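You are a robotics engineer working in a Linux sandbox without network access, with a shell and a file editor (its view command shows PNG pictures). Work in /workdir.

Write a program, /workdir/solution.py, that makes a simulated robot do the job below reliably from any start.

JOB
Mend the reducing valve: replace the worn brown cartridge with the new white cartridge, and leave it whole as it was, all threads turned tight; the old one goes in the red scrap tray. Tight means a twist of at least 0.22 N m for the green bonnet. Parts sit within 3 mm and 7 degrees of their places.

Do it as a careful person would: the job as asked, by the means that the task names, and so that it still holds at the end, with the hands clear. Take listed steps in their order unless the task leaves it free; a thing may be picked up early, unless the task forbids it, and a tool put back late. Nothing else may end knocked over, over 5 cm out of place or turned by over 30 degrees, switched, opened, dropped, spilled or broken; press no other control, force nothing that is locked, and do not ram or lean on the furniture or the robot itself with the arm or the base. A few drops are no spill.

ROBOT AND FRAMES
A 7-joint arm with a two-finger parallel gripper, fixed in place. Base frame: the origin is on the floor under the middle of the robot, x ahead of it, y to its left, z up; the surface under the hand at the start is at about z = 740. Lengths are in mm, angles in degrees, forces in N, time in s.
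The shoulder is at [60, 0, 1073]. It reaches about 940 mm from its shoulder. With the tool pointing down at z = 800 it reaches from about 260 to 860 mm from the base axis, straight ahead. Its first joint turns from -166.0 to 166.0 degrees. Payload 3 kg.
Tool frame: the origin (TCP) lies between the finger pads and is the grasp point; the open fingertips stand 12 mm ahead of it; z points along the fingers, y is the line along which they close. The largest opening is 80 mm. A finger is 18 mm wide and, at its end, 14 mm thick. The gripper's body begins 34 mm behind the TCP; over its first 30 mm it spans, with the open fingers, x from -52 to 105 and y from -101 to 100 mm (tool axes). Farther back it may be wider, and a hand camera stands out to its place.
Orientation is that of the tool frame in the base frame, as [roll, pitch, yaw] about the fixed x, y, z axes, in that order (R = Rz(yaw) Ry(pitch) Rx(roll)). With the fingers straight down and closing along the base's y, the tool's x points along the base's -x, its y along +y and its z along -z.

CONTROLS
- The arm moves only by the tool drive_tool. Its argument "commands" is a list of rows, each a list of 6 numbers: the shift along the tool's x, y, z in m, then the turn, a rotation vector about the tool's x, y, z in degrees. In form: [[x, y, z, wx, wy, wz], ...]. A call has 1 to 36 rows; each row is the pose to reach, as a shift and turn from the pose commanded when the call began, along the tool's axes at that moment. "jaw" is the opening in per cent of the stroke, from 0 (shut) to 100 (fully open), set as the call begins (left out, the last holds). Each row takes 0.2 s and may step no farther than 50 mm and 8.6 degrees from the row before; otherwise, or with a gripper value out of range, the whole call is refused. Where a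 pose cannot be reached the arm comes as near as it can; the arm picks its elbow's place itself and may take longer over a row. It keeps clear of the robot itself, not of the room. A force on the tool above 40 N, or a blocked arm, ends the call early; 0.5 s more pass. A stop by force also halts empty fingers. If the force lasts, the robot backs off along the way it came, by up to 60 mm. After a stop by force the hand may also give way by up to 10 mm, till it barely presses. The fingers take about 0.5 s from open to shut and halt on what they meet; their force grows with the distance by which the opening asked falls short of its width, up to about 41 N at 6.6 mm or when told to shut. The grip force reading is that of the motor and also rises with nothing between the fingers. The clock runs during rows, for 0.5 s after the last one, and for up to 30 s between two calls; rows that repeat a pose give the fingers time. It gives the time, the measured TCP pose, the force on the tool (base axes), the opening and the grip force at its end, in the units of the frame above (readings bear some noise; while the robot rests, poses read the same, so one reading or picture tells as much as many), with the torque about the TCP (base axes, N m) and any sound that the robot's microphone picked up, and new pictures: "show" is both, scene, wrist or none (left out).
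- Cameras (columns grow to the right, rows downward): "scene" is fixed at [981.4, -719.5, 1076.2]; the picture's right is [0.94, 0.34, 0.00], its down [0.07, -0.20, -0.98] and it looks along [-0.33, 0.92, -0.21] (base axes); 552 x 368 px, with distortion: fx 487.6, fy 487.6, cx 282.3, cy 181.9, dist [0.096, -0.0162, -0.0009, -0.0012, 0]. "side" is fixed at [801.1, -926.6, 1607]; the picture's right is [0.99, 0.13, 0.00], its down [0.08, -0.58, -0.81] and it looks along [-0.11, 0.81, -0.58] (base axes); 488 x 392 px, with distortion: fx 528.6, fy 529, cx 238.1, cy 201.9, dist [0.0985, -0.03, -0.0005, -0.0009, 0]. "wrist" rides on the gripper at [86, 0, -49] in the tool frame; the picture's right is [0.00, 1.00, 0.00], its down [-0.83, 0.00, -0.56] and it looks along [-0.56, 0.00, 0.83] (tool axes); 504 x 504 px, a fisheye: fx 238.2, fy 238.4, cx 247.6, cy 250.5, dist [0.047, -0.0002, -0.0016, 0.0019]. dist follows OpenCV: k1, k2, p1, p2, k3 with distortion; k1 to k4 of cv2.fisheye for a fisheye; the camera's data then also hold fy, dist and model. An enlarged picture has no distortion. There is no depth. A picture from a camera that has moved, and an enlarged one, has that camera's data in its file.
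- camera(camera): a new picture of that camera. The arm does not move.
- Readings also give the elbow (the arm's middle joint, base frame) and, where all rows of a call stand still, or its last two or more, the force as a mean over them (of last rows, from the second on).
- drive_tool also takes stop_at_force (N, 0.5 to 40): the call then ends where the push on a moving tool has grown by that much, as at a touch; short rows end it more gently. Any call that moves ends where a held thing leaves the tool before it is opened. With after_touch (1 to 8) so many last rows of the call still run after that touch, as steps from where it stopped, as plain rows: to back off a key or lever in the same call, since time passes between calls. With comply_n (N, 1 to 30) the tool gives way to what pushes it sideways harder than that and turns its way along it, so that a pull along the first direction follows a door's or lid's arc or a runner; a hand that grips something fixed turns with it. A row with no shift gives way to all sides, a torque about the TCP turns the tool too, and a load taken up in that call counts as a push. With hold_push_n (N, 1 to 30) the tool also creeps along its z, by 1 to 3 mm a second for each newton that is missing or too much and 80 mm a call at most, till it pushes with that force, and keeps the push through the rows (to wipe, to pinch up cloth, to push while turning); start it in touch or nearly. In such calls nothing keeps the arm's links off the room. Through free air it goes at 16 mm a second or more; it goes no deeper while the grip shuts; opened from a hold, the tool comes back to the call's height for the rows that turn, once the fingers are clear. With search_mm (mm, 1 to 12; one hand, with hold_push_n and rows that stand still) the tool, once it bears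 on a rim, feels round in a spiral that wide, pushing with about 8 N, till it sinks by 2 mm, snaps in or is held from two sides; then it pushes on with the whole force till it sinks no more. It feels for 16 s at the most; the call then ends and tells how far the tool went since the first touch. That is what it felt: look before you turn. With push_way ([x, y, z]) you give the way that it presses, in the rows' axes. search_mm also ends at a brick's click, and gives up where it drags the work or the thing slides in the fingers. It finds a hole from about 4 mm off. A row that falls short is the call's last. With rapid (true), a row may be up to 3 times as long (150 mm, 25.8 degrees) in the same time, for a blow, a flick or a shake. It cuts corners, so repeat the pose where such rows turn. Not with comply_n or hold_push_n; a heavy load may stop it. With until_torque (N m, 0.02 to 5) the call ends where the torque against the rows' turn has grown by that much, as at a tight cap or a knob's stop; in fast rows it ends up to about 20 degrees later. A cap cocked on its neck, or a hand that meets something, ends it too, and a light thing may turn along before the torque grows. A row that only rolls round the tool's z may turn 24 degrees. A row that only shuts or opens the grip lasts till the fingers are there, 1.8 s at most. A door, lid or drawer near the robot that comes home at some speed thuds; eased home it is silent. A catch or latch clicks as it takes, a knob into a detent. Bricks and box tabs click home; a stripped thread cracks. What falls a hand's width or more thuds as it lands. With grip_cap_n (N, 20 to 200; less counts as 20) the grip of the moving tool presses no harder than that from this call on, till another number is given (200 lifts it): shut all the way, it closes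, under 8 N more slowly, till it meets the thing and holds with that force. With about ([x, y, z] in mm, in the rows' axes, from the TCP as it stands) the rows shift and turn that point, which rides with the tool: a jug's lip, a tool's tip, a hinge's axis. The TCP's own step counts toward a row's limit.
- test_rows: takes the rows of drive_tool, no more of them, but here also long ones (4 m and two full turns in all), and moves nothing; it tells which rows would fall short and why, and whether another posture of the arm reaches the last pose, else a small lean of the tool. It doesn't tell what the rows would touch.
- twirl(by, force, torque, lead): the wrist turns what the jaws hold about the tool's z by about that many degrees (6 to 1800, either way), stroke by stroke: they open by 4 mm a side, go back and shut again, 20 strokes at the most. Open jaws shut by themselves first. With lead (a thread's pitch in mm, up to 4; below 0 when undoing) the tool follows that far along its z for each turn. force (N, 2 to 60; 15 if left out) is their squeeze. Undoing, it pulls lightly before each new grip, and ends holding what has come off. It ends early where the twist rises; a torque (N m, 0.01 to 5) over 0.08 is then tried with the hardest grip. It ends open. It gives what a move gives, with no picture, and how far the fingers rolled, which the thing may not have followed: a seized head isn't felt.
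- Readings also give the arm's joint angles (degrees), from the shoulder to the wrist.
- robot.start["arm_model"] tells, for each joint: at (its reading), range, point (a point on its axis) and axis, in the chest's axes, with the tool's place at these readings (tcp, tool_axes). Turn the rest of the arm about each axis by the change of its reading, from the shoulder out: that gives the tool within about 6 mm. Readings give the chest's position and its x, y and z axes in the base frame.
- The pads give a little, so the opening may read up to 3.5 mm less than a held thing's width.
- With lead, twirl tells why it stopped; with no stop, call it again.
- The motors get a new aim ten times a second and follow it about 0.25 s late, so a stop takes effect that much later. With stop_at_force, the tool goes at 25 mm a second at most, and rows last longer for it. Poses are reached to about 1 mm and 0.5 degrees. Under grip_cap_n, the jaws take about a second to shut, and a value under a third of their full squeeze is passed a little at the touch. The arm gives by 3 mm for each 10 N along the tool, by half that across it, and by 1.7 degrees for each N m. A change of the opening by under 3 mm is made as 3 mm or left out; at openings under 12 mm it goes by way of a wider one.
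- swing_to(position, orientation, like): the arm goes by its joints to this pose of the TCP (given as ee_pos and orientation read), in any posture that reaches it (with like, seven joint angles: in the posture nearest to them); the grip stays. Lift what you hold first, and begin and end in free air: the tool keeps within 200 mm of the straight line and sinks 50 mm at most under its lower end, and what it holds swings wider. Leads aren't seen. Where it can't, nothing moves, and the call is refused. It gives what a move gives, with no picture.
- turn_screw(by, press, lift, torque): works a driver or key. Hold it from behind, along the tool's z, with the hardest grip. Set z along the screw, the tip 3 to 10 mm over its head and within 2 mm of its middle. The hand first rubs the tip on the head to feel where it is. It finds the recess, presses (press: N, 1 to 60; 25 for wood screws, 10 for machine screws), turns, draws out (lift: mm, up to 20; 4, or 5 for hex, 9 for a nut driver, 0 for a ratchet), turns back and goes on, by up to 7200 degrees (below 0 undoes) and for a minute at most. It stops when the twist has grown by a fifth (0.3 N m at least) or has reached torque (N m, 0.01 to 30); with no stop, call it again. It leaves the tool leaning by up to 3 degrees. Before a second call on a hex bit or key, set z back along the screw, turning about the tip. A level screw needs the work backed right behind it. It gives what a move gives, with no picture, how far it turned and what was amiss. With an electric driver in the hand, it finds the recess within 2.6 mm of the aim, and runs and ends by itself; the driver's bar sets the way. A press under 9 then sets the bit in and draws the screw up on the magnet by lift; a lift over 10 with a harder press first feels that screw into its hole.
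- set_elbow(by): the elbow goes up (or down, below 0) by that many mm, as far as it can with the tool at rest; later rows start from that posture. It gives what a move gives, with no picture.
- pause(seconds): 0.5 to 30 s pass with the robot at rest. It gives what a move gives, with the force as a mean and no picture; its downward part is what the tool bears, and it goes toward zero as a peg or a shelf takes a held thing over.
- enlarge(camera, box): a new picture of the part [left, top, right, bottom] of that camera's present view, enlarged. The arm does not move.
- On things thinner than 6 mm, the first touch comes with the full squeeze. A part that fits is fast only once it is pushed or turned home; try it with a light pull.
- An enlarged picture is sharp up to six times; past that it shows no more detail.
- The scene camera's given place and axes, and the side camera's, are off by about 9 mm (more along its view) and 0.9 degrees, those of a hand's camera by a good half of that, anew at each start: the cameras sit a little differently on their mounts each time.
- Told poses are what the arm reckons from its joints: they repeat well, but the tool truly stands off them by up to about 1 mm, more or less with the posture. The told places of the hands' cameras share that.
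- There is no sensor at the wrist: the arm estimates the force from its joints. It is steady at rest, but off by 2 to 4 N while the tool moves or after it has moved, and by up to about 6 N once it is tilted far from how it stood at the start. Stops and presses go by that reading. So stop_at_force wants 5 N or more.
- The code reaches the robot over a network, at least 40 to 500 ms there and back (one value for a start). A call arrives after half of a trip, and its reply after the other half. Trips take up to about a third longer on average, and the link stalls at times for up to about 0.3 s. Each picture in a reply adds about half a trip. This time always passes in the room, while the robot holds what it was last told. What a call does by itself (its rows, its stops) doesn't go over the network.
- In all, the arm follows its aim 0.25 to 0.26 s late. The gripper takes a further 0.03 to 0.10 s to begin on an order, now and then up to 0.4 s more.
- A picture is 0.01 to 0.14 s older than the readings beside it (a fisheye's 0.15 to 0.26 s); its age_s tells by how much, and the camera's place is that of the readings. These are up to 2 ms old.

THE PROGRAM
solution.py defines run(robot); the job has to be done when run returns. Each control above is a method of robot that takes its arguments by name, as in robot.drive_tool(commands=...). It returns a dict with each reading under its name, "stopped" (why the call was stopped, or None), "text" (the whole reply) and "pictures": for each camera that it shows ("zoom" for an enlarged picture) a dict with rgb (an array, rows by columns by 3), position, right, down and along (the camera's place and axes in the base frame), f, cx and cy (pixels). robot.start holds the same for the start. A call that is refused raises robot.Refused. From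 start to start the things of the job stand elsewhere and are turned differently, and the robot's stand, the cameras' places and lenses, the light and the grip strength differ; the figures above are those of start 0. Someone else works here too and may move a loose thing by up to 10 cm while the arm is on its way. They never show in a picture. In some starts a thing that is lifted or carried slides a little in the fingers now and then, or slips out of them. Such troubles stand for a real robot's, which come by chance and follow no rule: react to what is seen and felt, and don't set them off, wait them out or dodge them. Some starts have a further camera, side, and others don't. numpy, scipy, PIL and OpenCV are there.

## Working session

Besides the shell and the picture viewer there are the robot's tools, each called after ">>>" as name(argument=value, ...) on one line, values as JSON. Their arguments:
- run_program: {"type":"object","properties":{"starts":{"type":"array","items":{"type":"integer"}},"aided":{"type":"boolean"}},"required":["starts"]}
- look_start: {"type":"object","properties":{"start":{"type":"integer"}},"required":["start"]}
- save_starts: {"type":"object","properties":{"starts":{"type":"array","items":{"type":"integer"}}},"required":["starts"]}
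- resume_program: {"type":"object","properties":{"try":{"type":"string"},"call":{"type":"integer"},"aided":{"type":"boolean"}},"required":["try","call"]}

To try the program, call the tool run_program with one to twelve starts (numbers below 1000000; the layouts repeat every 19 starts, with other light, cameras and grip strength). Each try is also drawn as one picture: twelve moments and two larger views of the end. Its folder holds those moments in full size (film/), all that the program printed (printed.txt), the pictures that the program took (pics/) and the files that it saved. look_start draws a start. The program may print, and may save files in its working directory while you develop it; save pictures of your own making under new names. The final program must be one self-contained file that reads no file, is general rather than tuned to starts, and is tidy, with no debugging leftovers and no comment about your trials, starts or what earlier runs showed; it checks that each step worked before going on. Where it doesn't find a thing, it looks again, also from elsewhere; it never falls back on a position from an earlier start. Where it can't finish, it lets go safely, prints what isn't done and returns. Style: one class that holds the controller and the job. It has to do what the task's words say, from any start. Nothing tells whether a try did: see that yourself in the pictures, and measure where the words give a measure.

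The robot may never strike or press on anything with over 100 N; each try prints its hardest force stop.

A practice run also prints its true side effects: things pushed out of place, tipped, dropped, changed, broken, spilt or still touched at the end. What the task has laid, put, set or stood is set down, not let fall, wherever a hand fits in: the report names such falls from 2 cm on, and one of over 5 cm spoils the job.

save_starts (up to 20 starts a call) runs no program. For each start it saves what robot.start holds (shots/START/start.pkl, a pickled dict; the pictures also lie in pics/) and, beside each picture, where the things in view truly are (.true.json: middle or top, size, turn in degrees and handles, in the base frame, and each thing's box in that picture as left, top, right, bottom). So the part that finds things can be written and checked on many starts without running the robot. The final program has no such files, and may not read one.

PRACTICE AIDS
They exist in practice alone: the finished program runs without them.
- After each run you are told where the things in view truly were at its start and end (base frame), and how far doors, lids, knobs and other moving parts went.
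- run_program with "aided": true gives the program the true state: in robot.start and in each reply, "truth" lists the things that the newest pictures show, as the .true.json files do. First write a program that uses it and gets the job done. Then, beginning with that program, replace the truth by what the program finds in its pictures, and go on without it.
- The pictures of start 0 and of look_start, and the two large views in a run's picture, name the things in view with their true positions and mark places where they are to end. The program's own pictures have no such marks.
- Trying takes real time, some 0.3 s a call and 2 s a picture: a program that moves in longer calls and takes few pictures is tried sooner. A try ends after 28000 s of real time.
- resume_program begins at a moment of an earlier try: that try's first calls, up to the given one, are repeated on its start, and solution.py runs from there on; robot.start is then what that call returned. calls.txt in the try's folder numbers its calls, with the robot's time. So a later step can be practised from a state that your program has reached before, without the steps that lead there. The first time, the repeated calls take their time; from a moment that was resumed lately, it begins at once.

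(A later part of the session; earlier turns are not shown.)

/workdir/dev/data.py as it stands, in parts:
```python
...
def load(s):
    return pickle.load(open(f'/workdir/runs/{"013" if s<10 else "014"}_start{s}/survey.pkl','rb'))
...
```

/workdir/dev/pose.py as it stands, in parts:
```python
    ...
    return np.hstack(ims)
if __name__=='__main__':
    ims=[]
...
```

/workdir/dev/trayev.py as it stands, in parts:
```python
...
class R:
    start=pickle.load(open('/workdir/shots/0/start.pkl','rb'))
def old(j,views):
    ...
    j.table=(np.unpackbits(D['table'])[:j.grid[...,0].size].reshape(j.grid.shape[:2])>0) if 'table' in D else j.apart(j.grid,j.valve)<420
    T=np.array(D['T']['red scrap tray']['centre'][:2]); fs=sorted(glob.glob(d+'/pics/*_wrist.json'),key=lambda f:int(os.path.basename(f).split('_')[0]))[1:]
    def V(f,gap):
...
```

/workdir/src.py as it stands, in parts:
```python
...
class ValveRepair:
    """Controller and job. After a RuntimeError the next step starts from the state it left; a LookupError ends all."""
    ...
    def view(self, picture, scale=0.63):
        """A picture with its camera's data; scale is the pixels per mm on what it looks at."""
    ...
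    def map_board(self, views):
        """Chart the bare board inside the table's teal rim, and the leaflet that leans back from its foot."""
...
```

```bash
cd /workdir && sed -n 430,860p src.py
```

```text
            return view.centre + view.focal * rays[..., :2] / rays[..., 2:]
        off_axis = np.linalg.norm(rays[..., :2], axis=-1, keepdims=True) + 1e-9
        angle = np.arctan2(off_axis, rays[..., 2:])
        angle = angle * np.polyval([*view.dist[::-1], 1], angle ** 2)
        return view.centre + view.focal * rays[..., :2] * angle / off_axis

    def in_sight(self, view, points):
        """Which points lie in the picture and are not hidden by the hand."""
        eye = self.eye + self.sight @ self.mount[:3]
        rays = (points - view.pos) @ view.rot - eye
        pixels, size = self.project(view, points), np.array(view.rgb.shape[1::-1])
        seen = (pixels > 3).all(-1) & (pixels < size - 4).all(-1) & (-rays[..., 0] < 4 * rays[..., 2])
        if view.dist is not None:
            seen &= np.linalg.norm(pixels - view.centre, axis=-1) < 0.5 * size[0]
        for x in (10, 0, -10):
            share = (x - eye[0]) / np.minimum(rays[..., 0], -1e-6)
            y, z = np.abs(eye[1] + share * rays[..., 1]), eye[2] + share * rays[..., 2]
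            seen &= (share > 1) | (z > FINGERTIP + 1) | (y < view.gap / 2 - 1) | (y > view.gap / 2 + 16 + (12 - z) / 2)
        return seen

    @staticmethod
    def sample(image, pixels):
        flat = pixels.reshape(-1, pixels.shape[-2], 2).astype(np.float32)
        values = cv2.remap(image, flat[..., 0], flat[..., 1], cv2.INTER_LINEAR, borderMode=cv2.BORDER_REPLICATE)
        return values.reshape(pixels.shape[:-1] + image.shape[2:])

    def snapshot(self):
        return self.view(self.robot.camera(camera='wrist')['pictures']['wrist'])

    def zoom(self, centre, size):
        """An enlarged picture of the region of that size round a point."""
        whole = self.view(self.lens)
        whole.eye, whole.axes = self.tcp + self.tcp_rot @ self.eye, self.tcp_rot @ self.sight
        limit, distance = np.array(whole.rgb.shape[1::-1]), np.linalg.norm(centre - whole.eye)
        half = int(np.clip(whole.focal[0] * size / 2 / distance, 42, 0.3 * limit.min()))
        x, y = np.clip(self.project(whole, centre), half, limit - half).astype(int).tolist()
        picture = self.robot.enlarge(camera='wrist', box=[x - half, y - half, x + half, y + half])['pictures']['zoom']
        return self.prepare(self.view(picture, picture['f'] / distance))

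    def prepare(self, view, colour=None):
        """A copy of the view with the run of its edges and of fine stripes; with a colour, only near that colour."""
        def blur(image, width):
            return cv2.GaussianBlur(image, (0, 0), width * view.scale)

        def doubled_angles(image):
            down, right = np.gradient(image * view.scale, axis=(0, 1))
            return np.dstack([(right ** 2 - down ** 2).sum(2), 2 * (right * down).sum(2)])

        def levelled(field, noise):
            return np.float32(field / (np.linalg.norm(field, axis=2, keepdims=True) + noise) * near)

        lab, near = cv2.GaussianBlur(np.float32(cv2.cvtColor(view.rgb, cv2.COLOR_RGB2LAB)), (0, 0), 1.0), 1.0
        if colour:
            off = cv2.distanceTransform(np.uint8(self.colour(view, colour) < 0.5), cv2.DIST_L2, 3) / view.scale
            near = np.clip((12 if colour == 'light' else 6) - off, 0, 3)[..., None] / 3
        return Record(**{**vars(view), 'lab': lab, 'edges': levelled(doubled_angles(blur(lab, 0.9)), 12),
                         'stripes': levelled(blur(doubled_angles(lab[..., :1]), 0.7), 60)})

    def colour(self, view, name):
        """Mask of the pixels of that colour; light and dark are judged against the surroundings."""
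        smooth = cv2.GaussianBlur(view.rgb, (0, 0), 0.7)
        hue, saturation, value = cv2.split(cv2.cvtColor((smooth / self.grey).astype(np.float32), cv2.COLOR_RGB2HSV))
        if name in HUES:
            middle, tolerance, least = HUES[name]
            mask = (np.abs(self.nearest_turn(hue, middle) - middle) < tolerance) & (saturation > least) & (value > .25)
        elif name in ('light', 'dark'):
            contrast = smooth.max(2) / (cv2.medianBlur(smooth.max(2), min(2 * int(40 * view.scale) + 1, 255)) + 1.0)
            mask = (contrast > 1.3) & (saturation < .25) if name == 'light' else contrast < .75
        else:
            mask = (saturation < .25) & (value > 1.45) if name == 'white' else (saturation < .14) & (value > .35)
        return mask.astype(np.float32)

    # ---- fitting round parts to pictures

    def outline(self, view, shape, foot, axes, spacing=1.5):
        """Points and tangents, in the part's own axes, of the edges that the camera sees."""
        eye = (self.camera(view)[0] - foot) @ axes
        bearing, distance = np.arctan2(eye[1], eye[0]), np.hypot(*eye[:2])
        section = np.zeros((800, 160), np.uint8)
        points, tangents = [], []
        for profile in shape.profiles:
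            cv2.fillPoly(section, [np.round(4 * (profile + [0, 10])).astype(np.int32)], 1)
            for (radius, low), (next_radius, high) in zip(profile, np.roll(profile, -1, 0)):
                if radius > 0:
                    a = np.linspace(0, 2 * np.pi, int(6 * radius / spacing) + 6, endpoint=False)
                    points.append(np.c_[radius * np.cos(a), radius * np.sin(a), low + 0 * a])
                    tangents.append(np.c_[-np.sin(a), np.cos(a), 0 * a])
                if 0 < radius == next_radius < distance and not shape.coiled:
                    z = np.arange(low + 1, high, spacing)
                    for a in bearing + np.arccos(radius / distance) * np.array([-1, 1]):
                        points.append([radius * np.cos(a), radius * np.sin(a), 0] + np.outer(z, UP))
                        tangents.append(np.tile(UP, (len(z), 1)))
        section[:, :2] = section[:, 2:3]
        section = cv2.erode(section, np.ones((3, 3), np.uint8))
        points, tangents = np.vstack(points), np.vstack(tangents)
        toward = (eye - points) / np.linalg.norm(eye - points, axis=1, keepdims=True)
        ray = points[:, None] + toward[:, None] * np.r_[0.8:16:0.8, 16:110:2][:, None]
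        rows = np.clip(np.round(4 * (ray[..., 2] + 10)), 0, 799).astype(int)
        columns = np.clip(np.round(4 * np.hypot(ray[..., 0], ray[..., 1])), 0, 159).astype(int)
        seen = ~section[rows, columns].any(1) & self.in_sight(view, foot + points @ axes.T)
        return points[seen], tangents[seen]

    def edge_pixels(self, view, points, tangents, mount=None):
        """Where edges lie in the picture, and their normals there."""
        pixels = self.project(view, points, mount)
        along = self.project(view, points + 0.1 * tangents, mount) - pixels
        return pixels, along[:, ::-1] * [1, -1] / (np.linalg.norm(along, axis=1, keepdims=True) + 1e-9)

    def scan(self, view, shape, foot, axes, shifts):
        """(score, shift) of the shift that lays the part's edges best on those of the picture."""
        points, tangents = self.outline(view, shape, foot, axes, spacing=4)
        if len(points) < 15:
            return 0.0, np.zeros(3)
        points = foot + points @ axes.T
        _, normals = self.edge_pixels(view, points, tangents @ axes.T)
        doubled = np.c_[normals[:, 0] ** 2 - normals[:, 1] ** 2, 2 * normals[:, 0] * normals[:, 1]]
        field = view.stripes if shape.coiled else view.edges
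        agreement = (self.sample(field, self.project(view, points + shifts[:, None])) * doubled).sum(2)
        scores = (np.maximum(agreement, 0) ** 3).mean(1)
        return float(scores.max()), shifts[scores.argmax()]

    def match(self, view, pixels, normals, spread):
        """For each edge point, the offset along its normal to the likeliest edge, and a weight."""
        offsets = np.arange(-int(3 * spread) - 3, int(3 * spread) + 3.1, 0.5)
        across = pixels[:, None] + normals[:, None] * offsets[:, None]
        line = sum(self.sample(view.lab, across + side * normals[:, None, ::-1] * [1, -1]) for side in (-1.5, 0, 1.5))
        slope, offsets = np.linalg.norm(line[:, 4:] - line[:, :-4], axis=2) / 6, offsets[3:-3]
        before, here, after = slope[:, :-2], slope[:, 1:-1], slope[:, 2:]
        weight = (here >= before) * (here > after) * here ** 2 / (here ** 2 + 9) * np.exp(-(offsets / spread) ** 2 / 2)
        finer = np.clip(0.5 * (before - after) / np.minimum(before - 2 * here + after, -1e-6), -0.5, 0.5)
        best = np.arange(len(pixels)), weight.argmax(1)
        return (offsets + 0.5 * finer)[best], weight[best]

    def climb(self, views, shape, pose, start, sigma):
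        """The fit for coils, whose lines run the right way all over the part but at no fixed places."""
        def score(values):
            return np.mean([self.scan(view, shape, *pose(values)[:2], np.zeros((1, 3)))[0] for view in views])

        values = np.array(start, float)
        for share in (0.4, 0.3, 0.2, 0.15, 0.1, 0.05):
            for step in share * np.diag(sigma):
                values = max((values, values + step, values - step), key=score)
        return values, float(score(values))

    def fit(self, views, shape, pose, start, sigma, prior=None, widths=(1.0, 0.7, 0.5, 0.35, 0.3)):
        """Refine the values that pose() turns into (foot, axes, mount); gives them and the share of edges met."""
        if shape.coiled:
            return self.climb(views, shape, pose, start, sigma)
        values, stiffness = np.array(start, float), 1 / np.array(sigma, float) ** 2
        prior = values.copy() if prior is None else prior
        for width in widths:
            normal, pull, scores = np.diag(stiffness), (prior - values) * stiffness, np.zeros(len(views))
            foot, axes, mount = pose(values)
            varied = [pose(values + change) for change in 0.01 * np.eye(len(values))]
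            for index, view in enumerate(views):
                points, tangents = self.outline(view, shape, foot, axes)
                if len(points) < 30:
                    continue
                pixels, normals = self.edge_pixels(view, foot + points @ axes.T, tangents @ axes.T, mount)
                offsets, weights = self.match(view, pixels, normals, width * view.scale)
                slopes = np.array([((self.project(view, f + points @ a.T, m) - pixels) * normals).sum(1)
                                   for f, a, m in varied]) / 0.01
                weighted = slopes * weights / (2 * width * view.scale) ** 2
                normal, pull = normal + weighted @ slopes.T, pull + weighted @ offsets
                scores[index] = weights.mean()
            values = values + np.linalg.solve(normal, pull)
        return values, float(scores.mean())

    @staticmethod
    def lattice(*spans):
        """All sums of the multiples -count..count of each (step, count)."""
        shifts = np.zeros((1, 3))
        for step, count in spans:
            shifts = (shifts[:, None] + np.outer(np.arange(-count, count + 1), step)).reshape(-1, 3)
        return shifts

    def sight_in(self, views, shape, foot, axes, reach, step=1.5):
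        """(score, foot) from a scan of each view; the lines of sight through the best matches are crossed."""
        level = self.lattice(((step, 0, 0), int(reach / step)), ((0, step, 0), int(reach / step)))
        middle = foot + axes[:, 2] * np.vstack(shape.profiles)[:, 1].mean()
        normal, pull, scores = np.diag([1e-9, 1e-9, 1e-5]), np.zeros(3), []
        for view in views:
            score, shift = self.scan(view, shape, foot, axes, level)
            ray = middle + shift - self.camera(view)[0]
            across = (np.eye(3) - np.outer(ray, ray) / (ray @ ray)) * score ** 3
            normal, pull, scores = normal + across, pull + across @ shift, scores + [score]
        return np.mean(scores), foot + np.linalg.solve(normal, pull)

    def locate(self, views, shape, foot, axis=UP, reach=14):
        """(foot, score) of a thing with that axis near that foot; its height is fitted too, given several views."""
        axes = self.frame(axis)
        return self.fit(views, shape, lambda values: (values, axes, None),
                        self.sight_in(views, shape, foot, axes, reach)[1], [3, 3, 3 if len(views) > 1 else 0.01])

    def refine(self, views, part, foot, axis, reach):
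        """(score, foot, axis) of the part's pose that fits the views best, near the one given."""
        axes, half = self.frame(axis), part.height / 2

        def pose(values):
            turned = axes @ Rotation.from_rotvec([*values[3:], 0], degrees=True).as_matrix()
            return values[:3] - half * turned[:, 2], turned, None

        middle = self.sight_in(views, part, foot, axes, reach)[1] + half * axis
        values, score = self.fit(views, part, pose, [*middle, 0, 0], [5, 5, 5, 10, 10],
                                 widths=(2, 1.5, 1, 1, 0.7, 0.5, 0.35, 0.3))
        foot, axes, _ = pose(values)
        if part.name in EITHER_WAY_UP and axes[2, 2] < 0:
            return score, foot + part.height * axes[:, 2], -axes[:, 2]
        return score, foot, axes[:, 2]

    def is_possible(self, part, foot, axis):
        """Whether the part, in that pose, is over the open table and sunk neither into that nor into other parts."""
        points = self.skin(part, foot, axis, 4)
        solids = [(body, self.point(self.valve), UP) for body in (BODY, [(0, 10), (27, 10), (27, 56), (0, 56)])]
        solids += [(other.profile, self.point(self.valve, other.seat), UP) for other in self.stack]
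        solids += [(other.profile, other.foot, other.axis) for other in self.placed() if other is not part]
        for profile, base, way in solids:
            section = zip(np.linalg.norm(np.cross(points - base, way), axis=1), (points - base) @ way)
            if any(cv2.pointPolygonTest(np.float32(profile), point, True) > 3 for point in section):
                return False
        return points[:, 2].min() > self.floor - 14 and self.read_chart(self.table, points[None, :, :2]).mean() > 0.3

    def any_pose(self, views, part, middle):
        """(score, foot, axis) of the part near that point, however it lies."""
        views, half = [self.prepare(view, part.colour) for view in views], part.height / 2
        best = (0.0, middle, UP)

        def consider(centre, axis, reach):
            pose = self.refine(views, part, centre - half * axis, axis, reach)
            return pose if pose[0] > best[0] and self.is_possible(part, *pose[1:]) else best

        for axis in (UP,) if part.name in EITHER_WAY_UP else (UP, -UP):
            best = consider(middle, axis, 24)
        if best[0] < 0.55:
            rough = []
            for slope in range(15, 91 if part.name in EITHER_WAY_UP else 166, 15):
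                for heading in np.linspace(0, 360, int(28 * np.sin(np.radians(slope))), endpoint=False):
                    axes = self.axes(heading, slope)
                    score, foot = self.sight_in(views, part, middle - half * axes[:, 2], axes, 24, step=2.4)
                    rough.append((score, foot + half * axes[:, 2], axes[:, 2]))
            for _, centre, axis in sorted(rough, key=lambda pose: -pose[0])[:8]:
                best = consider(centre, axis, 9)
            for heading in range(0, 720, 90):
                _, foot, axis = best
                best = consider(foot + half * axis, self.frame(axis) @ self.axes(heading, 4)[:, 2], 5)
        return best

    def look_at_hold(self, pushed):
        """Measure how far the part has slid along its axis in the fingers; only a push can have moved it up."""
        part, (foot, axis) = self.held, self.held_pose(self.tcp, self.tcp_rot)
        view = self.zoom(foot + axis * part.height / 2, 1.25 * max(2 * part.radius, 0.8 * part.height) + 12)
        (foot, axis), axes = self.held_pose(view.pos, view.rot), self.frame(axis)
        _, shift = self.scan(view, part, foot, axes, np.outer(np.arange(-SLIDE, 9, 0.5), axis))
        (slide,), score = self.fit([view], part, lambda values: (foot + values[0] * axis, axes, None),
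                                   [shift @ axis], [3], np.zeros(1))
        if score > 0.25 and (slide < 0 or pushed):
            self.hold.foot = self.hold.foot + slide * self.hold.axis

    # ---- the layout

    def overview(self, distance, azimuths):
        """Whole pictures from high over the board."""
        views = []
        self.rise((1120 if self.valve is None else self.floor + 220) - self.pos[2], step=36)
        for azimuth in azimuths:
            self.travel(self.axes(azimuth) @ [distance, 0, 1120] + SHOULDER * [1, 1, 0], azimuth, opening=0)
            views.append(self.snapshot())
        return views

    def look_round(self, centre, size, height):
        """Enlarged pictures of a point from three sides, with the TCP that far over it."""
        views, azimuth = [], self.azimuth(centre)
        for turn in (-70, 50, 170) if self.yaw < azimuth + 50 else (170, 50, -70):
            self.hover(self.within_reach(centre + height * UP), azimuth + turn, opening=80)
            views.append(self.zoom(centre, size))
        return views

    def chart(self, views, colour, height, blur=0.0):
        """Map over the grid of the share of views in which the point at that height has that colour."""
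        points = np.dstack([self.grid, np.full(self.grid.shape[:2], self.floor + height)])
        seen = [self.in_sight(view, points) for view in views]
        votes = sum(self.sample(self.colour(view, colour), self.project(view, points)) * mask
                    for view, mask in zip(views, seen))
        share = (votes / np.maximum(sum(seen), 1)).astype(np.float32)
        return cv2.GaussianBlur(share, (0, 0), blur / CELL) if blur else share

    def peak(self, chart):
        best = np.unravel_index(chart.argmax(), chart.shape)
        return self.grid[best].copy(), chart[best]

    def read_chart(self, chart, places):
        return self.sample(chart.astype(np.float32), ((places - self.grid[0, 0]) / CELL)[..., ::-1])

    def spot_valve(self, views):
        """Rough place of the whole valve: the red knob over the green bonnet."""
        self.grey = np.median(np.vstack([view.rgb[60:300, 100:400].reshape(-1, 3) for view in views]), axis=0)
        place, strength = self.peak(self.chart(views, 'red', 168, 8) * self.chart(views, 'green', 95, 12))
        return place if strength > 0.15 else None

    def valve_shape(self):
        """The valve's body and those parts on it that have no play to speak of."""
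        fitted = [part.profile + [0, part.seat] for part in self.stack if part.name not in WOBBLY]
        return Record(profiles=[np.array(BODY, float), *fitted], coiled=False)

    def solve_mount(self, views):
        """Find the valve's axis and the error of the camera's mount together, from views all round."""
        shape, foot, seen = self.valve_shape(), self.point(self.valve), []
        for view in views:
            depth = (foot + 150 * UP - view.eye) / np.linalg.norm(foot + 150 * UP - view.eye)
            across = np.cross(depth, view.axes[:, 0])
            box = self.lattice((1.6 * view.axes[:, 0], 13), (1.6 * across, 13), (5 * depth, 4))
            seen.append(self.scan(view, shape, foot, np.eye(3), box)[1])
        design = np.vstack([np.hstack([np.eye(3)[:, :2], -view.axes]) for view in views])
        start = [*np.linalg.lstsq(design, np.ravel(seen), rcond=None)[0], 0, 0, 0]
        values, score = self.fit(views, shape, lambda v: (foot + [v[0], v[1], 0], np.eye(3), v[2:]), start,
                                 [20, 20, 5, 5, 8, .6, .6, .6], np.zeros(8), (2, 1.5, 1, 1, .7, .5, .4, .3, .3))
        if score > 0.4:
            self.valve, self.mount = self.valve + values[:2], values[2:]
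        return score > 0.4

    def calibrate(self):
        """Look at the valve from all sides, then touch its knob to learn the true heights."""
        views = []
        for turn, height in ((-60, 215), (15, 255), (90, 215), (165, 240)):
            self.travel(self.point(self.valve, height), self.azimuth(self.valve) + turn, opening=80)
            views.append(self.zoom(self.point(self.valve, 138), 135))
        if not self.solve_mount(views):
            return False
        top = self.stack_top() + FINGERTIP
        self.travel(self.point(self.valve, top + 20), self.azimuth(self.valve) + 45, opening=0)
        touched = self.lower(self.floor + top - 10, slow=20)
        if touched:
            error = self.tcp[2] - self.floor - top
            self.floor += error
            self.mount[:3] -= error * self.sight[2]
        self.rise(25)
        return touched

    def map_valve(self, views):
        """Find the line of the valve's clamps and pipes, and the gauge's side; follow the valve if it was moved."""
        clamps, brass = self.chart(views, 'green', 50, 6), self.chart(views, 'brass', 45, 6)
        places = self.valve + self.lattice(((4, 0, 0), 30), ((0, 4, 0), 30))[:, None, :2]
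        scores = np.array([self.read_chart(clamps, places + line * [[-95], [95]]).min(1)
                           * self.read_chart(brass, places + line * [[-60], [-45], [45], [60]]).mean(1)
                           for line in (self.axes(heading)[:2, 0] for heading in range(0, 180, 2))])
        best = scores.max(0).argmax()
        if scores[:, len(places) // 2].max() > 0.4 * scores.max():
            best = len(places) // 2
        self.valve, turn = places[best, 0], self.axes(2 * scores[:, best].argmax())[:2, :2]
        dial = self.read_chart(self.chart(views, 'light', 38, 6), self.valve + turn[:, 1] * [[-60], [60]])
        self.fittings = np.array(FITTINGS, float)
        self.fittings[:, :2] = self.fittings[:, :2] @ turn.T * (1 if dial[0] > dial[1] else -1)

    def map_board(self, views):
        """Chart the bare board inside the table's teal rim, and the leaflet that leans back from its foot."""
        rim = cv2.morphologyEx(np.uint8(self.chart(views, 'teal', -9) > 0.6), cv2.MORPH_OPEN, np.ones((3, 3)))
        rim[self.apart(self.grid, self.valve) > 700] = 0
        if rim.sum() < 200:
            return False
        beyond = self.valve + self.axes(self.azimuth(self.valve))[:2, 0] * 450
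        rim[self.apart(self.grid, np.minimum(beyond, self.grid[-1, -1])) < 5] = 1
        self.table = cv2.fillConvexPoly(np.zeros_like(rim), cv2.convexHull(cv2.findNonZero(rim)), 1) > 0
        sheet = np.uint8(self.chart(views, 'white', 0) > 0.6) * self.table
        _, labels, stats, _ = cv2.connectedComponentsWithStats(cv2.morphologyEx(sheet, cv2.MORPH_OPEN, np.ones((3, 3))))
        if len(stats) > 1 and stats[1:, cv2.CC_STAT_AREA].max() * CELL ** 2 > 8000:
            sheet = self.grid[labels == 1 + stats[1:, cv2.CC_STAT_AREA].argmax()]
            backs = [self.axes(self.azimuth(sheet.mean(0)) + turn)[:2, 0] for turn in np.arange(-50, 51)]
            back = max(backs, key=lambda way: np.sum(sheet @ way < np.percentile(sheet @ way, 0.1) + 10))
            front, side = np.percentile(sheet @ back, 0.1), np.array([-back[1], back[0]])
            ends = (sheet @ side)[sheet @ back < front + 25]
            # The valve may hide the end that is nearer to it.
            ends = np.append(ends, ends.min() + 420 if self.valve @ side > ends.mean() else ends.max() - 420)
            self.leaflet = np.array([[*(back * (front + 8 + 0.42 * height) + side * along), 10, height + 20]
                                     for height in range(0, 261, 40)
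                                     for along in np.arange(ends.min(), ends.max() + 15, 15)])
            self.table &= ((self.grid @ back < front - 5) | (self.grid @ side < ends.min() - 15)
                           | (self.grid @ side > ends.max() + 15))
        bare = np.uint8((self.chart(views, 'grey', 0) > 0.3) & self.table)
        self.room = cv2.distanceTransform(cv2.medianBlur(bare, 5), cv2.DIST_L2, 5) * CELL
        return True

    def spot_tray(self, views):
        """Find the middle of the tray by its outline, as what lies in it hides some of its red."""
        red = np.uint8(self.chart(views, 'red', 18, 3) * self.table > 0.5)
        for outline in cv2.findContours(red, cv2.RETR_EXTERNAL, cv2.CHAIN_APPROX_SIMPLE)[0]:
            patch = cv2.moments(cv2.convexHull(outline))
            if patch['m00'] * CELL ** 2 > 11000:
                self.tray = self.grid[0, 0] + CELL * np.array([patch['m01'], patch['m10']]) / patch['m00']
                return True
        return False

    def look_at_tray(self):
        """Follow the tray if it has been moved."""
        for _ in range(3):
            before, yaw = self.tray, self.azimuth(self.tray) + 90
            self.hover(self.point(self.tray + self.axes(yaw)[:2, 0] * 50, 190), yaw)
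            if not self.spot_tray([self.snapshot()]):
                self.survey()
            if self.apart(self.tray, before) < 20:
                return

    def explore(self):
        """Find the valve, the tray and the new cartridge, from further places if need be."""
        for lookout in LOOKOUTS:
            views = self.overview(*lookout)
            self.valve = self.spot_valve(views)
            if self.valve is not None and self.calibrate() and self.map_board(views) and self.spot_tray(views):
                self.map_valve(views)
                self.find(self.parts['new'], views)
                self.first_views = views
                return
        raise LookupError('the valve and the tray were not found')

    def survey(self, lookout=LOOKOUTS[0]):
        """Look over the board again, for things may have been moved."""
        views, before = self.overview(*lookout), self.valve
        self.spot_tray(views)
        self.map_valve(views)
        if self.apart(self.valve, before) > 0:
            self.measure_valve()
        return views

    def measure_valve(self, views=None):
        """Take the valve's axis from views all round; tell whether it was seen."""
        middle = self.point(self.valve, max(self.stack_top() - 40, 70))
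        foot, score = self.locate(views or self.look_round(middle, 120, 85), self.valve_shape(), self.point(self.valve))
        seen = score > 0.4 and abs(foot[2] - self.floor) < 2.5
        self.valve = foot[:2] if seen else self.valve
        return seen

    def check_valve(self):
```

```bash
cd /workdir && sed -n 860,1271p src.py
```

```text
    def check_valve(self):
        """Make sure, from where the hand is, that the valve is where it was."""
        shape = self.valve_shape()
        view = self.zoom(self.point(self.valve, max(np.vstack(shape.profiles)[:, 1].max() - 35, 72)), 100)
        foot, score = self.locate([view], shape, self.point(self.valve))
        if score < 0.25 or self.apart(foot, self.valve) > 2.5:
            before, pose = self.valve, (self.pos, self.yaw, self.lean)
            if not self.measure_valve():
                self.survey()
            if self.apart(self.valve, before) > 3:
                raise RuntimeError('the valve has been moved')
            self.travel(*pose)

    # ---- finding parts

    def sightings(self, views, part):
        """Points on the table or the valve that show the part's colour, the likeliest first."""
        levels = 0.6 * min(part.height, 2 * part.radius + 10) + np.array([0, 25, 55])
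        charts = np.array([self.chart(views, part.colour, level, 7) for level in levels]) * self.table
        charts[1:] *= 0.8 * (self.apart(self.grid, self.valve) < 130)
        known = [(*other.foot[:2], other.radius) for other in self.placed()]
        if self.first_views is None:
            charts *= 0.1 + self.chart(views, 'dark', 22, 14)
            known = self.obstacles()[:, :3]
        else:
            usual = np.array([self.chart(self.first_views, part.colour, level, 7) for level in levels])
            charts = np.maximum(charts - 1.2 * usual, 0.1 * charts)
        taken = np.zeros_like(self.table)
        for post in np.array(known):
            taken |= self.apart(self.grid, post) < post[2] + 8
        charts[:, taken] *= 0.1
        points = []
        while len(points) < 4 and charts.max() > 0.02:
            level = charts.max(axis=(1, 2)).argmax()
            points.append(self.point(self.peak(charts[level])[0], levels[level]))
            charts[:, self.apart(self.grid, points[-1]) < 20 + part.size / 2] = 0
        return points

    def examine(self, part, middle):
        """(score, foot, axis) of the part, from a close look at a point; standing where it should counts extra."""
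        views = self.look_round(middle, part.size + 55, max(part.size / 2 + 40, 60))
        score, foot, axis = self.any_pose(views, part, middle)
        if abs(foot[2] - self.floor) < 2.5 and self.slope(axis) < 5:
            return score + 0.1, self.point(foot), UP
        if self.apart(middle, self.valve) < 5 and part.name not in ('new', 'worn', 'bonnet'):
            self.measure_valve(views)
        return score + 0.1 * self.on_seat(part, foot, axis), foot, axis

    def find(self, part, views=None):
        """Search for a part: where it should be, then wherever its colour shows and on top of the valve."""
        best = (0, None, UP) if part.hint is None else self.examine(part, part.hint)
        self.shaken |= best[0] < SURE
        for lookout, enough in zip(LOOKOUTS, (SURE, SURE - 0.04, SURE - 0.08)):
            points = self.sightings(views or self.survey(lookout), part) if best[0] < SURE else []
            for point in [*points[:2], self.point(self.valve, part.seat + part.height / 2), *points[2:]]:
                if best[0] < SURE:
                    best = max(best, self.examine(part, point), key=lambda pose: pose[0])
            if best[0] >= enough:
                part.foot, part.axis, part.hint = *best[1:], None
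                return
            views = part.hint = None
        raise LookupError(f'the {part.label} was not found')

    def confirm(self, part, yaw, lean=0.0):
        """Correct a loose part's place by a look from right above; it counts as lost if it is not there."""
        for _ in range(3):
            middle = part.foot + part.axis * part.height / 2
            self.hover(middle + (part.size / 2 + 35) * UP, yaw, lean, min(part.width + PLAY + 10, 80))
            foot, score = self.locate([self.zoom(middle, part.size + 40)], part, part.foot, part.axis)
            if score < 0.27:
                part.foot, part.hint = None, middle
                raise RuntimeError(f'the {part.label} is not at its place')
            moved, part.foot = self.apart(foot, part.foot), foot
            if moved < 4:
                return

    def on_seat(self, part, foot, axis):
        over = foot[2] - self.floor - part.seat
        aside, slope = (4, 9) if part.fit == 'push' else (2.8, 5)  # the cartridge is levelled as it is pressed home
        return (self.apart(foot + axis * part.height / 2, self.valve) < aside and self.slope(axis) < slope
                and -2.5 < over < (2.5 if part.fit == 'loose' else part.entry))

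    def astray(self, part):
        """Whether a loose part is anywhere but in its place: the tray for the worn one, else upright on the board."""
        middle = part.foot + part.axis * part.height / 2
        if part.name == 'worn':
            return self.apart(middle, self.tray) > 45 or part.foot[2] + self.underside(part, part.axis) > self.floor + 9
        return self.slope(part.axis) > 5 or part.foot[2] > self.floor + 2.5 or self.apart(middle, self.valve) < 70

    # ---- handling parts

    def take(self, part, grasp):
        """Sink over a part whose pose is known, feeling for what may be in the way, and grip it."""
        foot, axis, pos, yaw, lean = part.foot, part.axis, part.foot + grasp.offset, grasp.yaw, grasp.lean
        self.hover(pos, yaw, lean, grasp.opening)
        self.line_up(self.pos, yaw, lean)
        above, part.foot, part.hint = self.pos[2], None, foot + axis * part.height / 2
        blocked = self.lower(pos[2], slow=4 if grasp.rating > 4 and not lean else 200) and self.pos[2] > pos[2] + 3
        if blocked or not self.grip(part, grasp.width if grasp.square else None):
            self.jaws(grasp.opening)
            self.rise(above - self.pos[2], step=8)
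            raise RuntimeError(f'the fingers missed the {part.label}')
        rot, part.hint, part.missed, self.snapped = self.tool_axes(yaw, lean), None, [], False
        tilt = self.nearest_turn(lean + grasp.square * self.heading((axis @ self.axes(yaw))[::-2]), 0)
        # Square jaws centre the part and turn its axis into their plane.
        foot, axis = np.array([foot - self.tcp, axis]) @ rot * [1, not grasp.square, 1]
        self.hold = Record(foot=foot, axis=axis / np.linalg.norm(axis), lean=tilt, origin=(pos, yaw, lean),
                           proper=grasp.proper and abs(tilt) < 5)

    def pick(self, part):
        """Take a loose part up, from wherever it lies; a taller one that is in the way is taken first."""
        posts = self.obstacles(skip=part)
        grasp = self.best_grasp(part, posts)
        if part.name in EITHER_WAY_UP and self.slope(part.axis) > 60:
            flipped = Record(**{**vars(part), 'foot': part.foot + part.height * part.axis, 'axis': -part.axis})
            other = self.best_grasp(flipped, posts)
            if other.rating > grasp.rating:
                grasp, part.foot, part.axis = other, flipped.foot, flipped.axis
        for other in self.placed() if grasp.rating < -10 else ():
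            if (other.height > part.size and other.name != 'worn' and self.apart(other.foot, part.foot) < BERTH
                    and self.best_grasp(part, posts[self.apart(posts, other.foot) > 1]).rating > grasp.rating + 10):
                self.crowded = part
                return self.pick(other)
        if grasp.rating == -np.inf:
            raise LookupError(f'the {part.label} lies out of reach')
        part.missed.append(np.array([grasp.yaw, grasp.lean]))
        on_valve = self.apart(part.foot, self.valve) < 25 and part.foot[2] > self.floor + 50
        if not on_valve:
            self.confirm(part, grasp.yaw, grasp.lean)
        screwed = (part.fit == 'thread' and self.on_seat(part, part.foot, part.axis)
                   and part.foot[2] < self.floor + part.seat + THREAD - 1.5)
        self.take(part, grasp)
        if screwed:
            self.unscrew()
        self.rise(22, step=2 if on_valve else 8)
        if on_valve:
            self.rise(self.carry_pose(self.point(self.valve, self.stack_top() + 16), self.yaw, self.lean)[0][2]
                      - self.pos[2], step=8)

    def pull_off(self, part):
        """Take the topmost part off the valve."""
        self.hover(self.point(self.valve, self.stack_top() + 42), self.azimuth(self.valve) + 45, 0, part.width + PLAY)
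        self.check_valve()
        self.stack.pop()
        part.foot, part.axis = self.point(self.valve, part.seat), UP
        self.pick(part)

    def set_down(self, ground, yaw, lean):
        """Lower the held part onto that point until it touches, and let go."""
        part, (pos, *_) = self.held, self.carry_pose(ground, yaw, lean)
        self.hover(pos + 35 * UP, yaw, lean)
        if not self.lower(pos[2] - 18, slow=28) or self.pos[2] > pos[2] + SLIDE:
            self.rise(50)
            raise RuntimeError(f'the {part.label} found no level ground')
        self.release()
        self.rise(ground[2] + part.size + 25 - self.pos[2], step=12)
        if self.slope(self.tool_axes(yaw, lean) @ self.hold.axis) > 4:
            part.hint = ground + min(part.height, 2 * part.radius) / 2 * UP
        else:
            part.foot, part.axis = ground, UP
            self.confirm(part, yaw, lean)

    def standing_lean(self, ground):
        """The lean that brings the held part nearest to upright with the hand clear of the ground."""
        for lean in np.linspace(np.clip(self.hold.lean, -65, 45), 0, 30):
            pos = self.carry_pose(ground, 0, lean)[0]
            pos[2] = max(pos[2], ground[2] + FINGERTIP + 2)
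            if self.clearance(pos, 0, lean, self.opening, np.zeros((0, 4))) > 10:
                break
        slope = self.hold.lean - lean
        topples = 25 < abs(slope) < 90 and self.held.height > 2.5 * self.held.radius
        return self.hold.lean - 90 * np.sign(slope) if topples else lean

    def room_at(self, ground, lean, posts):
        """(room, yaw) of the best way to set the held part down on that point."""
        def room(yaw, lean, loaded=False):
            reached = self.reachable(pos, yaw, lean)
            return self.clearance(pos, yaw, lean, self.opening + PLAY, posts, loaded) if reached else -np.inf

        best, slope = (-np.inf, 0), self.hold.lean - lean
        for yaw in self.azimuth(ground) + np.array(sorted(range(-90, 181, 15), key=lambda turn: abs(turn - 45))):
            pos = self.carry_pose(ground, yaw, lean)[0]
            pos[2] = max(pos[2], ground[2] + FINGERTIP + 5)
            gap = room(yaw, lean, loaded=True)
            if gap > best[0] and abs(slope) > 25:   # left lying, it has to be taken again from the side of its top
                same, opposite = (min(LEANS), max(LEANS))[::1 if slope > 0 else -1]
                gap = min(gap, max(3, room(yaw, same), room(yaw - 180, opposite), room(yaw + 180, opposite)))
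            best = (gap, yaw) if gap > best[0] else best
            if best[0] >= 16:
                break
        return best

    def park(self):
        """Stand the held part on a bare spot near the valve, where it is in the way of no other."""
        part, new, posts = self.held, self.parts['new'], self.obstacles()
        lean = self.standing_lean(self.point(self.valve))
        spread = part.radius if self.hold.proper else part.size / 2 + 15
        places, room = self.grid[::5, ::5].reshape(-1, 2), self.room[::5, ::5].ravel()
        usable = (np.abs(self.apart(places, SHOULDER) - 560) < REACH - 570) & (room > part.radius + 8)
        if self.crowded and self.crowded.foot is not None:
            usable &= self.apart(places, self.crowded.foot) > BERTH
        places, room = places[usable], room[usable]
        apart = (self.apart(places[:, None], posts) - posts[:, 2]).min(1) - spread
        cost = self.apart(places, self.valve) - 2 * np.minimum(room - spread, 45) - 2 * np.minimum(apart, 45)
        best = (2, None, None)
        for place in [places[index] for index in np.argsort(cost) if apart[index] > 10]:
            room, yaw = self.room_at(self.point(place), lean, posts)
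            if room > best[0] and not self.hold.proper:  # it has to be taken again, with upright fingers
                grasp = self.best_grasp(Record(**{**vars(part), 'foot': self.point(place), 'axis': UP}), posts)
                room = min(room, max(3, grasp.rating + 6))
            if room > best[0] and new.foot is not None:
                around = np.vstack([self.obstacles(skip=new), [*place, part.radius, self.floor + part.height]])
                ratings = [self.best_grasp(new, some).rating for some in (around, around[:-1])]
                room -= 3 * (ratings[1] - ratings[0])
            best = (room, place, yaw) if room > best[0] else best
            if best[0] >= 16:
                break
        if best[1] is None:
            raise RuntimeError(f'there is no room to set the {part.label} down')
        room, self.room = self.room, self.room * (self.apart(self.grid, best[1]) > 40)  # shunned if it fails
        self.set_down(self.point(best[1]), best[2], lean)
        self.room, self.shaken, self.crowded = room, True, None

    def scrap(self):
        """Put the held part into the tray, with a look at where that is before and after."""
        self.look_at_tray()
        posts, ground = self.obstacles(), self.point(self.tray, 4)
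        lean = self.standing_lean(self.point(self.tray, -26))
        self.set_down(ground, self.room_at(ground, lean, posts[self.apart(posts, ground) > 1])[1], lean)
        self.look_at_tray()

    def stroke(self, turn, step=20.0, **options):
        """Turn the held bonnet, following its thread; a positive turn undoes it."""
        shares = np.arange(1, np.ceil(abs(turn) / step) + 1) / np.ceil(abs(turn) / step)
        return self.drive([(self.pos + share * turn / 360 * PITCH * UP, self.yaw + share * turn, 0.0)
                           for share in [*shares, 1]], **options)

    def regrip(self, yaw):
        """Take the bonnet on its thread again at another yaw; gives the place that it draws the hand to."""
        bonnet, height = self.held, self.pos[2]
        self.release()
        self.follow([[*self.valve, height, turn, 0] for turn in (self.yaw, yaw)])
        if not self.grip(bonnet, bonnet.width):
            bonnet.hint = self.point(self.valve, bonnet.seat + bonnet.height / 2)
            self.jaws(bonnet.width + PLAY)
            raise RuntimeError('the fingers missed the bonnet on its thread')
        return self.tcp[:2]

    def recentre(self, gripped):
        """Half a turn carries the hand round the thread's axis, which thus lies midway."""
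        self.valve = self.valve + 0.5 * ((gripped + self.tcp[:2]) / 2 - self.valve)

    def unscrew(self):
        """Turn the bonnet until it lifts off."""
        for done in range(210, int(THREAD / PITCH + 2) * 360, 210):
            gripped, ease = self.regrip(self.azimuth(self.valve) - 60), 30 * (done == 210)
            if ease and not self.stroke(ease, step=3) or not self.stroke(210 - ease):
                break
            height = self.pos[2]
            if done < THREAD / PITCH * 360:
                self.recentre(gripped)
            elif self.lower(height + 10, force=8, slow=0):
                self.go([*self.pos[:2], height])
            else:
                return
        self.let_go()
        raise RuntimeError('the bonnet does not come off its thread')

    def screw_home(self, left):
        """Turn the bonnet down, by about that many degrees; tell whether the twist showed it to be tight."""
        idle = [0.0]
        for _ in range(10):
            first = self.azimuth(self.valve) + 150
            gripped, fast = self.regrip(first), np.clip(left - 80, 0, 210)
            free = not fast or self.stroke(-fast, until_torque=TWIST + 0.1)
            idle += [self.reading['moment'][2]] * free
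            free = free and (fast == 210 or self.stroke(fast - 210, step=3, until_torque=TWIST - 0.06))
            left -= first - self.yaw
            if free:
                self.recentre(gripped)
                continue
            for _ in range(12):
                self.stroke(-1.5)
                if self.reading['moment'][2] - np.median(idle) > TWIST:
                    return True
        return False

    def seat(self, part):
        """Lower the held part onto the valve and let go once it is guided; after a miss, try a little aside."""
        yaw, over = self.azimuth(self.valve) + 45, self.stack_top()
        self.travel(*self.carry_pose(self.point(self.valve, over + 16), yaw))
        self.check_valve()
        aim = self.valve + self.spring_offset * (part.name == 'cup')
        # The thread and the snap draw their parts in hard, so those are let go just short of them.
        depth, force = {'loose': (5, 7), 'push': (12, 25), 'thread': (-2 * THREAD, 7), 'snap': (-3, 20)}[part.fit]
        for aside in ((0, 0), (1.5, 0), (-1.5, 0), (0, 1.5), (0, -1.5)):
            if abs(self.reading['finger_gap'] - self.opening) > 2:  # it has turned in the fingers
                self.hold.proper = False
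                break
            self.look_at_hold(pushed=any(aside))
            self.line_up(*self.carry_pose(self.point(aim + self.axes(yaw)[:2, :2] @ aside, over + 5), yaw))
            home = self.carry_pose(self.point(aim, part.seat), yaw)[0][2]
            self.lower(home - depth, force, slow=100)
            if self.tcp[2] < home + part.entry:
                self.release()
                part.hint = self.point(aim, part.seat + part.height / 2 + THREAD * (part.fit == 'thread'))
                return
            self.rise(self.carry_pose(self.point(aim, over + 16), yaw)[0][2] - self.pos[2], step=4)
        self.park()
        raise RuntimeError(f'the {part.label} did not go onto the valve')

    def press(self, part):
        """Push a part home with the fingertips, the cartridge crosswise on its flange; tell whether it is down."""
        face, opening, cross = (FLANGE, 35, 90) if part.fit == 'push' else (part.height, 0, 0)
        home, over = self.point(self.valve, part.seat + face + FINGERTIP), part.foot[2] - self.floor - part.seat
        for force, turn in ((28, 0), (34, cross), (39, 0)):
            self.hover(home + (over + 15) * UP, self.azimuth(self.valve) + 45 + turn, opening=opening)
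            self.line_up(self.pos, self.yaw, 0.0)
            self.lower(home[2] - 16, force, slow=over + 20, step=1.2)
            over = self.tcp[2] - home[2]
            self.rise(10)
            if abs(over) < 1.2 and (turn if cross else self.snapped):
                break
        return abs(over) < 2

    def secure(self, part):
        """Make fast a part that sits on its seat, and count it as fitted."""
        middle, over = self.point(self.valve, part.seat + part.height / 2), part.foot[2] - self.floor - part.seat
        self.spring_offset = part.foot[:2] + part.axis[:2] * part.height - self.valve
        done = part.fit in ('loose', 'thread') or self.press(part)
        if part.fit == 'thread':
            part.foot, part.axis = self.point(self.valve, part.seat + over), UP
            self.take(part, self.best_grasp(part, self.obstacles(skip=part)))
            done = self.screw_home(THREAD / PITCH * 360 * (over > THREAD - 2))
            self.release()
            score, foot, _ = self.examine(part, middle)
            done = done and score > 0.35 and foot[2] < self.floor + part.seat + 2.5
        part.foot, part.hint = None, None if done else middle
        if not done:
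            raise RuntimeError(f'the {part.label} is not home')
        self.stack.append(part)
        self.shaken = False

    # ---- the job

    def step(self):
        """Do what the state of things asks for next; tell whether there was anything left to do."""
        worn, top = self.parts['worn'], self.stack[-1] if self.stack else None
        missing = [self.parts[name] for name in ['new'] + ABOVE_CARTRIDGE][len(self.stack):]
        due = missing[0] if missing and worn not in self.stack else None
        loose = [part for part in self.parts.values() if part not in self.stack and part is not self.held]
        lost = [part for part in loose if part.foot is None]
        astray = [part for part in self.placed() if self.astray(part)]
        unsure = self.shaken and top and top.name in WOBBLY  # it has to be seen again before it is covered
        if self.held is worn:
            self.scrap()
        elif self.held:
            self.seat(due) if self.held is due and self.hold.proper and not lost and not unsure else self.park()
        elif lost:
            self.find(lost[0])
        elif due and self.on_seat(due, due.foot, due.axis) and not (unsure and due.fit == 'thread'):
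            self.secure(due)
        elif astray:
            self.shaken = True
            self.pick(max(astray, key=lambda part: part.foot[2]))
        elif worn in self.stack:
            self.pull_off(top)
        elif unsure:
            self.stack.pop().hint = self.point(self.valve, top.seat + top.height / 2)
        elif due:
            self.pick(due)
        else:
            return False
        return True

    def work(self):
        """Take the valve apart and put it together again, one step after the other and over setbacks."""
        setbacks = 0
        for _ in range(150):
            try:
                if not self.step():
                    return
            except (RuntimeError, self.robot.Refused) as setback:
                print(f'Setback: {setback}.')
                self.shaken, setbacks = True, setbacks + 1
                if setbacks > 14:
                    raise
        raise RuntimeError('the job makes no headway')

    def withdraw(self):
        """Put what is still held back where it came from, and lift the hand clear."""
        try:
            if self.held:
                self.hover(*self.hold.origin)
                self.let_go()
            self.rise(self.floor + 280 - self.pos[2])
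        except (RuntimeError, self.robot.Refused) as failure:
            print(f'The hand could not be lifted clear: {failure}.')

    def run(self):
        try:
            self.explore()
            self.work()
            print('Done: the new cartridge is in, the valve is whole and tight, and the worn one is in the tray.')
        except Exception as failure:
            left = [part.label for part in self.parts.values() if (part in self.stack) == (part.name == 'worn')]
            print(f'Not done, as {failure}. Not yet in place: {", ".join(left)}.')
        self.withdraw()


def run(robot):
    ValveRepair(robot).run()
```

```bash
cd /workdir && ls runs/040_start113 | head -60; ls runs/040_start113/pics | head -20; grep -n "MOVED\|PARK\|SET_DOWN\|!!" runs/040_start113/log.txt | head -40; python3 - <<'E'
import pickle,glob
f=sorted(glob.glob('runs/040_start113/e*.pkl'))[0]
D=pickle.load(open(f,'rb')); print(f, D['T']['leaflet'])
E
```

```text
calls.txt
e042_new.pkl
e208_new.pkl
e238_slip.pkl
e259_spring.pkl
e280_cup.pkl
e302_bonnet.pkl
e352_bonnet.pkl
e373_scale.pkl
e393_knob.pkl
f042_pose_new.jpg
f044_body.jpg
f056_knob.jpg
f058_body.jpg
f070_scale.jpg
f072_body.jpg
f114_bonnet.jpg
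f116_body.jpg
f128_cup.jpg
f130_body.jpg
f143_spring.jpg
f145_body.jpg
f159_slip.jpg
f161_body.jpg
f176_worn.jpg
f180_new.jpg
f188_body.jpg
f189_hold_new.jpg
f193_hold_new.jpg
f198_hold_new.jpg
f208_pose_new.jpg
f219_slip.jpg
f227_body.jpg
f228_hold_slip.jpg
f238_body.jpg
f238_pose_slip.jpg
f240_spring.jpg
f248_body.jpg
f249_hold_spring.jpg
f259_body.jpg
f259_pose_spring.jpg
f261_cup.jpg
f269_body.jpg
f270_hold_cup.jpg
f280_body.jpg
f280_pose_cup.jpg
f282_bonnet.jpg
f290_body.jpg
f291_hold_bonnet.jpg
f302_pose_bonnet.jpg
f352_pose_bonnet.jpg
f354_scale.jpg
f362_body.jpg
f363_hold_scale.jpg
f373_body.jpg
f373_pose_scale.jpg
f375_knob.jpg
f383_body.jpg
f384_hold_knob.jpg
f393_body.jpg
000_scene.json
000_scene.png
000_side.json
000_side.png
000_wrist.json
000_wrist.png
004_wrist.json
004_wrist.png
006_wrist.json
006_wrist.png
009_wrist.json
009_wrist.png
011_zoom.json
011_zoom.png
014_zoom.json
014_zoom.png
017_zoom.json
017_zoom.png
019_zoom.json
019_zoom.png
18: 50  113 PARK
19: 50  113 SET_DOWN [600.  137.5 749. ] 59.3 0.0
28: 64  142 PARK
29: 64  142 SET_DOWN [537.5 200.  749. ] 22.7 0.0
53:108  248 PARK
54:108  248 SET_DOWN [800. 125. 749.] 54.6 0.0
63:122  279 PARK
64:122  279 SET_DOWN [487.5 262.5 749. ] 76.6 0.0
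73:137  309 PARK
74:137  309 SET_DOWN [650.   87.5 749. ] 23.4 0.0
83:152  341 PARK
84:152  341 SET_DOWN [625. 450. 749.] 128.5 0.0
85:153  345 !! MOVED leaflet [684.0, 593.0, 882.0] -49.0 [687.0, 595.0, 882.0] -49.0
87:153  345 !! in set_down RuntimeError the arm was stopped on its way
88:153  345 !! in park RuntimeError the arm was stopped on its way
89:153  345 PARK
90:153  345 SET_DOWN [475.  337.5 749. ] 129.1 0.0
100:170  380 SET_DOWN [445.7 482.2 753. ] 96.3 0.0
runs/040_start113/e042_new.pkl {'name': 'leaflet', 'centre': [684.0, 593.0, 882.0], 'size': [420.0, 193.0, 265.0], 'yaw': -49.0, 'tilt': 0, 'foot_top_z': [749.0, 1014.0]}
```

```bash
cd /workdir && cat > dev/leafev.py <<'E'
import sys,pickle,json,glob,os; sys.path.insert(0,'/workdir')
import numpy as np, src, cv2
from src import *
from multiprocessing import Pool
np.set_printoptions(precision=1,suppress=True,linewidth=200)
class R:
    start=pickle.load(open('/workdir/shots/0/start.pkl','rb'))
def load(run):
    j=ValveRepair(R())
    D=pickle.load(open(sorted(glob.glob(run+'/e*.pkl'))[0],'rb'))
    for k in ('mount','grey','floor','eye','sight','valve'): setattr(j,k,D[k])
    views=[]; j.reading=dict(j.reading); j.reading['finger_gap']=0
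    for f in sorted(glob.glob(run+'/pics/*_wrist.json'))[1:4]:
        p=json.load(open(f)); p['rgb']=cv2.imread(f[:-4]+'png')[...,::-1]
        views.append(j.view(p))
    return j,views,D
def one(run):
    try: j,views,D=load(run)
    except Exception as e: return run+' '+repr(e)
    j.map_board(views); t=D['T'].get('leaflet')
    if t is None: return run+' no truth'
    if not len(j.leaflet): return run+' NO LEAFLET'
    e=j.leaflet[j.leaflet[:,3]==20][[0,-1],:2]
    a=np.radians(t['yaw']); u=np.array([np.cos(a),np.sin(a)]); v=np.array([-u[1],u[0]]); c=np.array(t['centre'][:2])
    if v@(c-[60,0])<0: v=-v
    return '%s along %s front %s'%(run,np.sort((e-c)@u),(e-c)@v)
if __name__=='__main__':
    runs=[r for p in sys.argv[1:] for r in sorted(glob.glob('runs/'+p+'*'))]
    for l in Pool(os.cpu_count()).map(one,runs): print(l)
E
nproc; python3 dev/leafev.py 036_ 038_ 039_ 040_
```

```text
2
runs/036_start74 along [-220.   214.9] front [-91.6 -84.1]
runs/036_start75 along [-219.5  200.5] front [-85.2 -82.2]
runs/036_start76 along [-216.4  218.5] front [-84.4 -93.2]
runs/036_start77 along [-227.1  207.9] front [-87.4 -88.8]
runs/036_start78 along [-220.4  214.6] front [-87.6 -89.3]
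runs/036_start79 along [-218.9  216.1] front [-88.9 -86.3]
runs/036_start80 along [-224.5  210.5] front [-86.8 -84.1]
runs/036_start81 along [-221.2  213.8] front [-91.4 -89.3]
runs/036_start82 along [-234.1  200.9] front [-90.7 -84.1]
runs/036_start83 along [-221.5  213.4] front [-84.1 -93.6]
runs/036_start84 along [-219.4  215.5] front [-88.4 -94.6]
runs/036_start85 along [-218.4  216.6] front [-87.8 -85.5]
runs/038_start74 along [-216.5  218.4] front [-92.3 -83.7]
runs/038_start82 along [-232.2  202.8] front [-87.1 -86.3]
runs/038_start84 along [-218.1  216.9] front [-91.7 -88.2]
runs/038_start86 along [-220.1  214.9] front [-89.6 -86.6]
runs/038_start87 along [-219.  216.] front [-91.6 -89.5]
runs/038_start88 along [-215.8  219.2] front [-89.9 -84.7]
runs/038_start89 along [-221.  214.] front [-88.2 -83.1]
runs/038_start90 along [-217.2  217.8] front [-87.8 -93. ]
runs/038_start91 along [-225.8  209.2] front [-85.7 -88.2]
runs/038_start92 along [-222.8  212.2] front [-90.3 -90.6]
runs/038_start93 along [-219.8  215.2] front [-89.2 -89.6]
runs/038_start94 along [-226.2  208.7] front [-95.9 -87.5]
runs/039_start100 along [-219.4  215.6] front [-90.3 -90.6]
runs/039_start101 along [-234.2  200.8] front [-84.2 -86.9]
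runs/039_start102 along [-216.6  218.4] front [-84.7 -89. ]
runs/039_start103 along [-225.8  209.2] front [-89.2 -88.4]
runs/039_start104 along [-218.1  201.9] front [-89.6 -83.3]
runs/039_start105 along [-221.  214.] front [-88.4 -90.1]
runs/039_start106 along [-225.8  209.2] front [-90.  -90.5]
runs/039_start95 along [-210.7  209.3] front [-82.1 -84.1]
runs/039_start96 along [-222.  213.] front [-91.  -86.2]
runs/039_start97 along [-215.2  219.8] front [-88.2 -86.7]
runs/039_start98 along [-220.3  214.7] front [-86.8 -84.2]
runs/039_start99 along [-220.9  214.1] front [-89.7 -83.4]
runs/040_start107 along [-222.7  212.3] front [-87.9 -89.2]
runs/040_start108 along [-214.9  205.1] front [-88.8 -81.4]
runs/040_start109 along [-234.  216.] front [-89.3 -92.3]
runs/040_start110 along [-220.9  213.8] front [-94.9 -79.5]
runs/040_start111 along [-214.5  205.5] front [-84.8 -87.9]
runs/040_start112 along [-214.5  220.4] front [-89.9 -85.5]
runs/040_start113 along [-226.3  208.7] front [-88.2 -85.3]
runs/040_start114 along [-204.4  215.6] front [-89.4 -91.9]
runs/040_start115 along [-221.9  213.1] front [-89.8 -85.9]
runs/040_start116 along [-220.2  214.8] front [-88.1 -87.4]
runs/040_start117 along [-220.4  214.6] front [-88.8 -88.2]
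runs/040_start118 along [-226.2  208.8] front [-90.3 -86.4]
```

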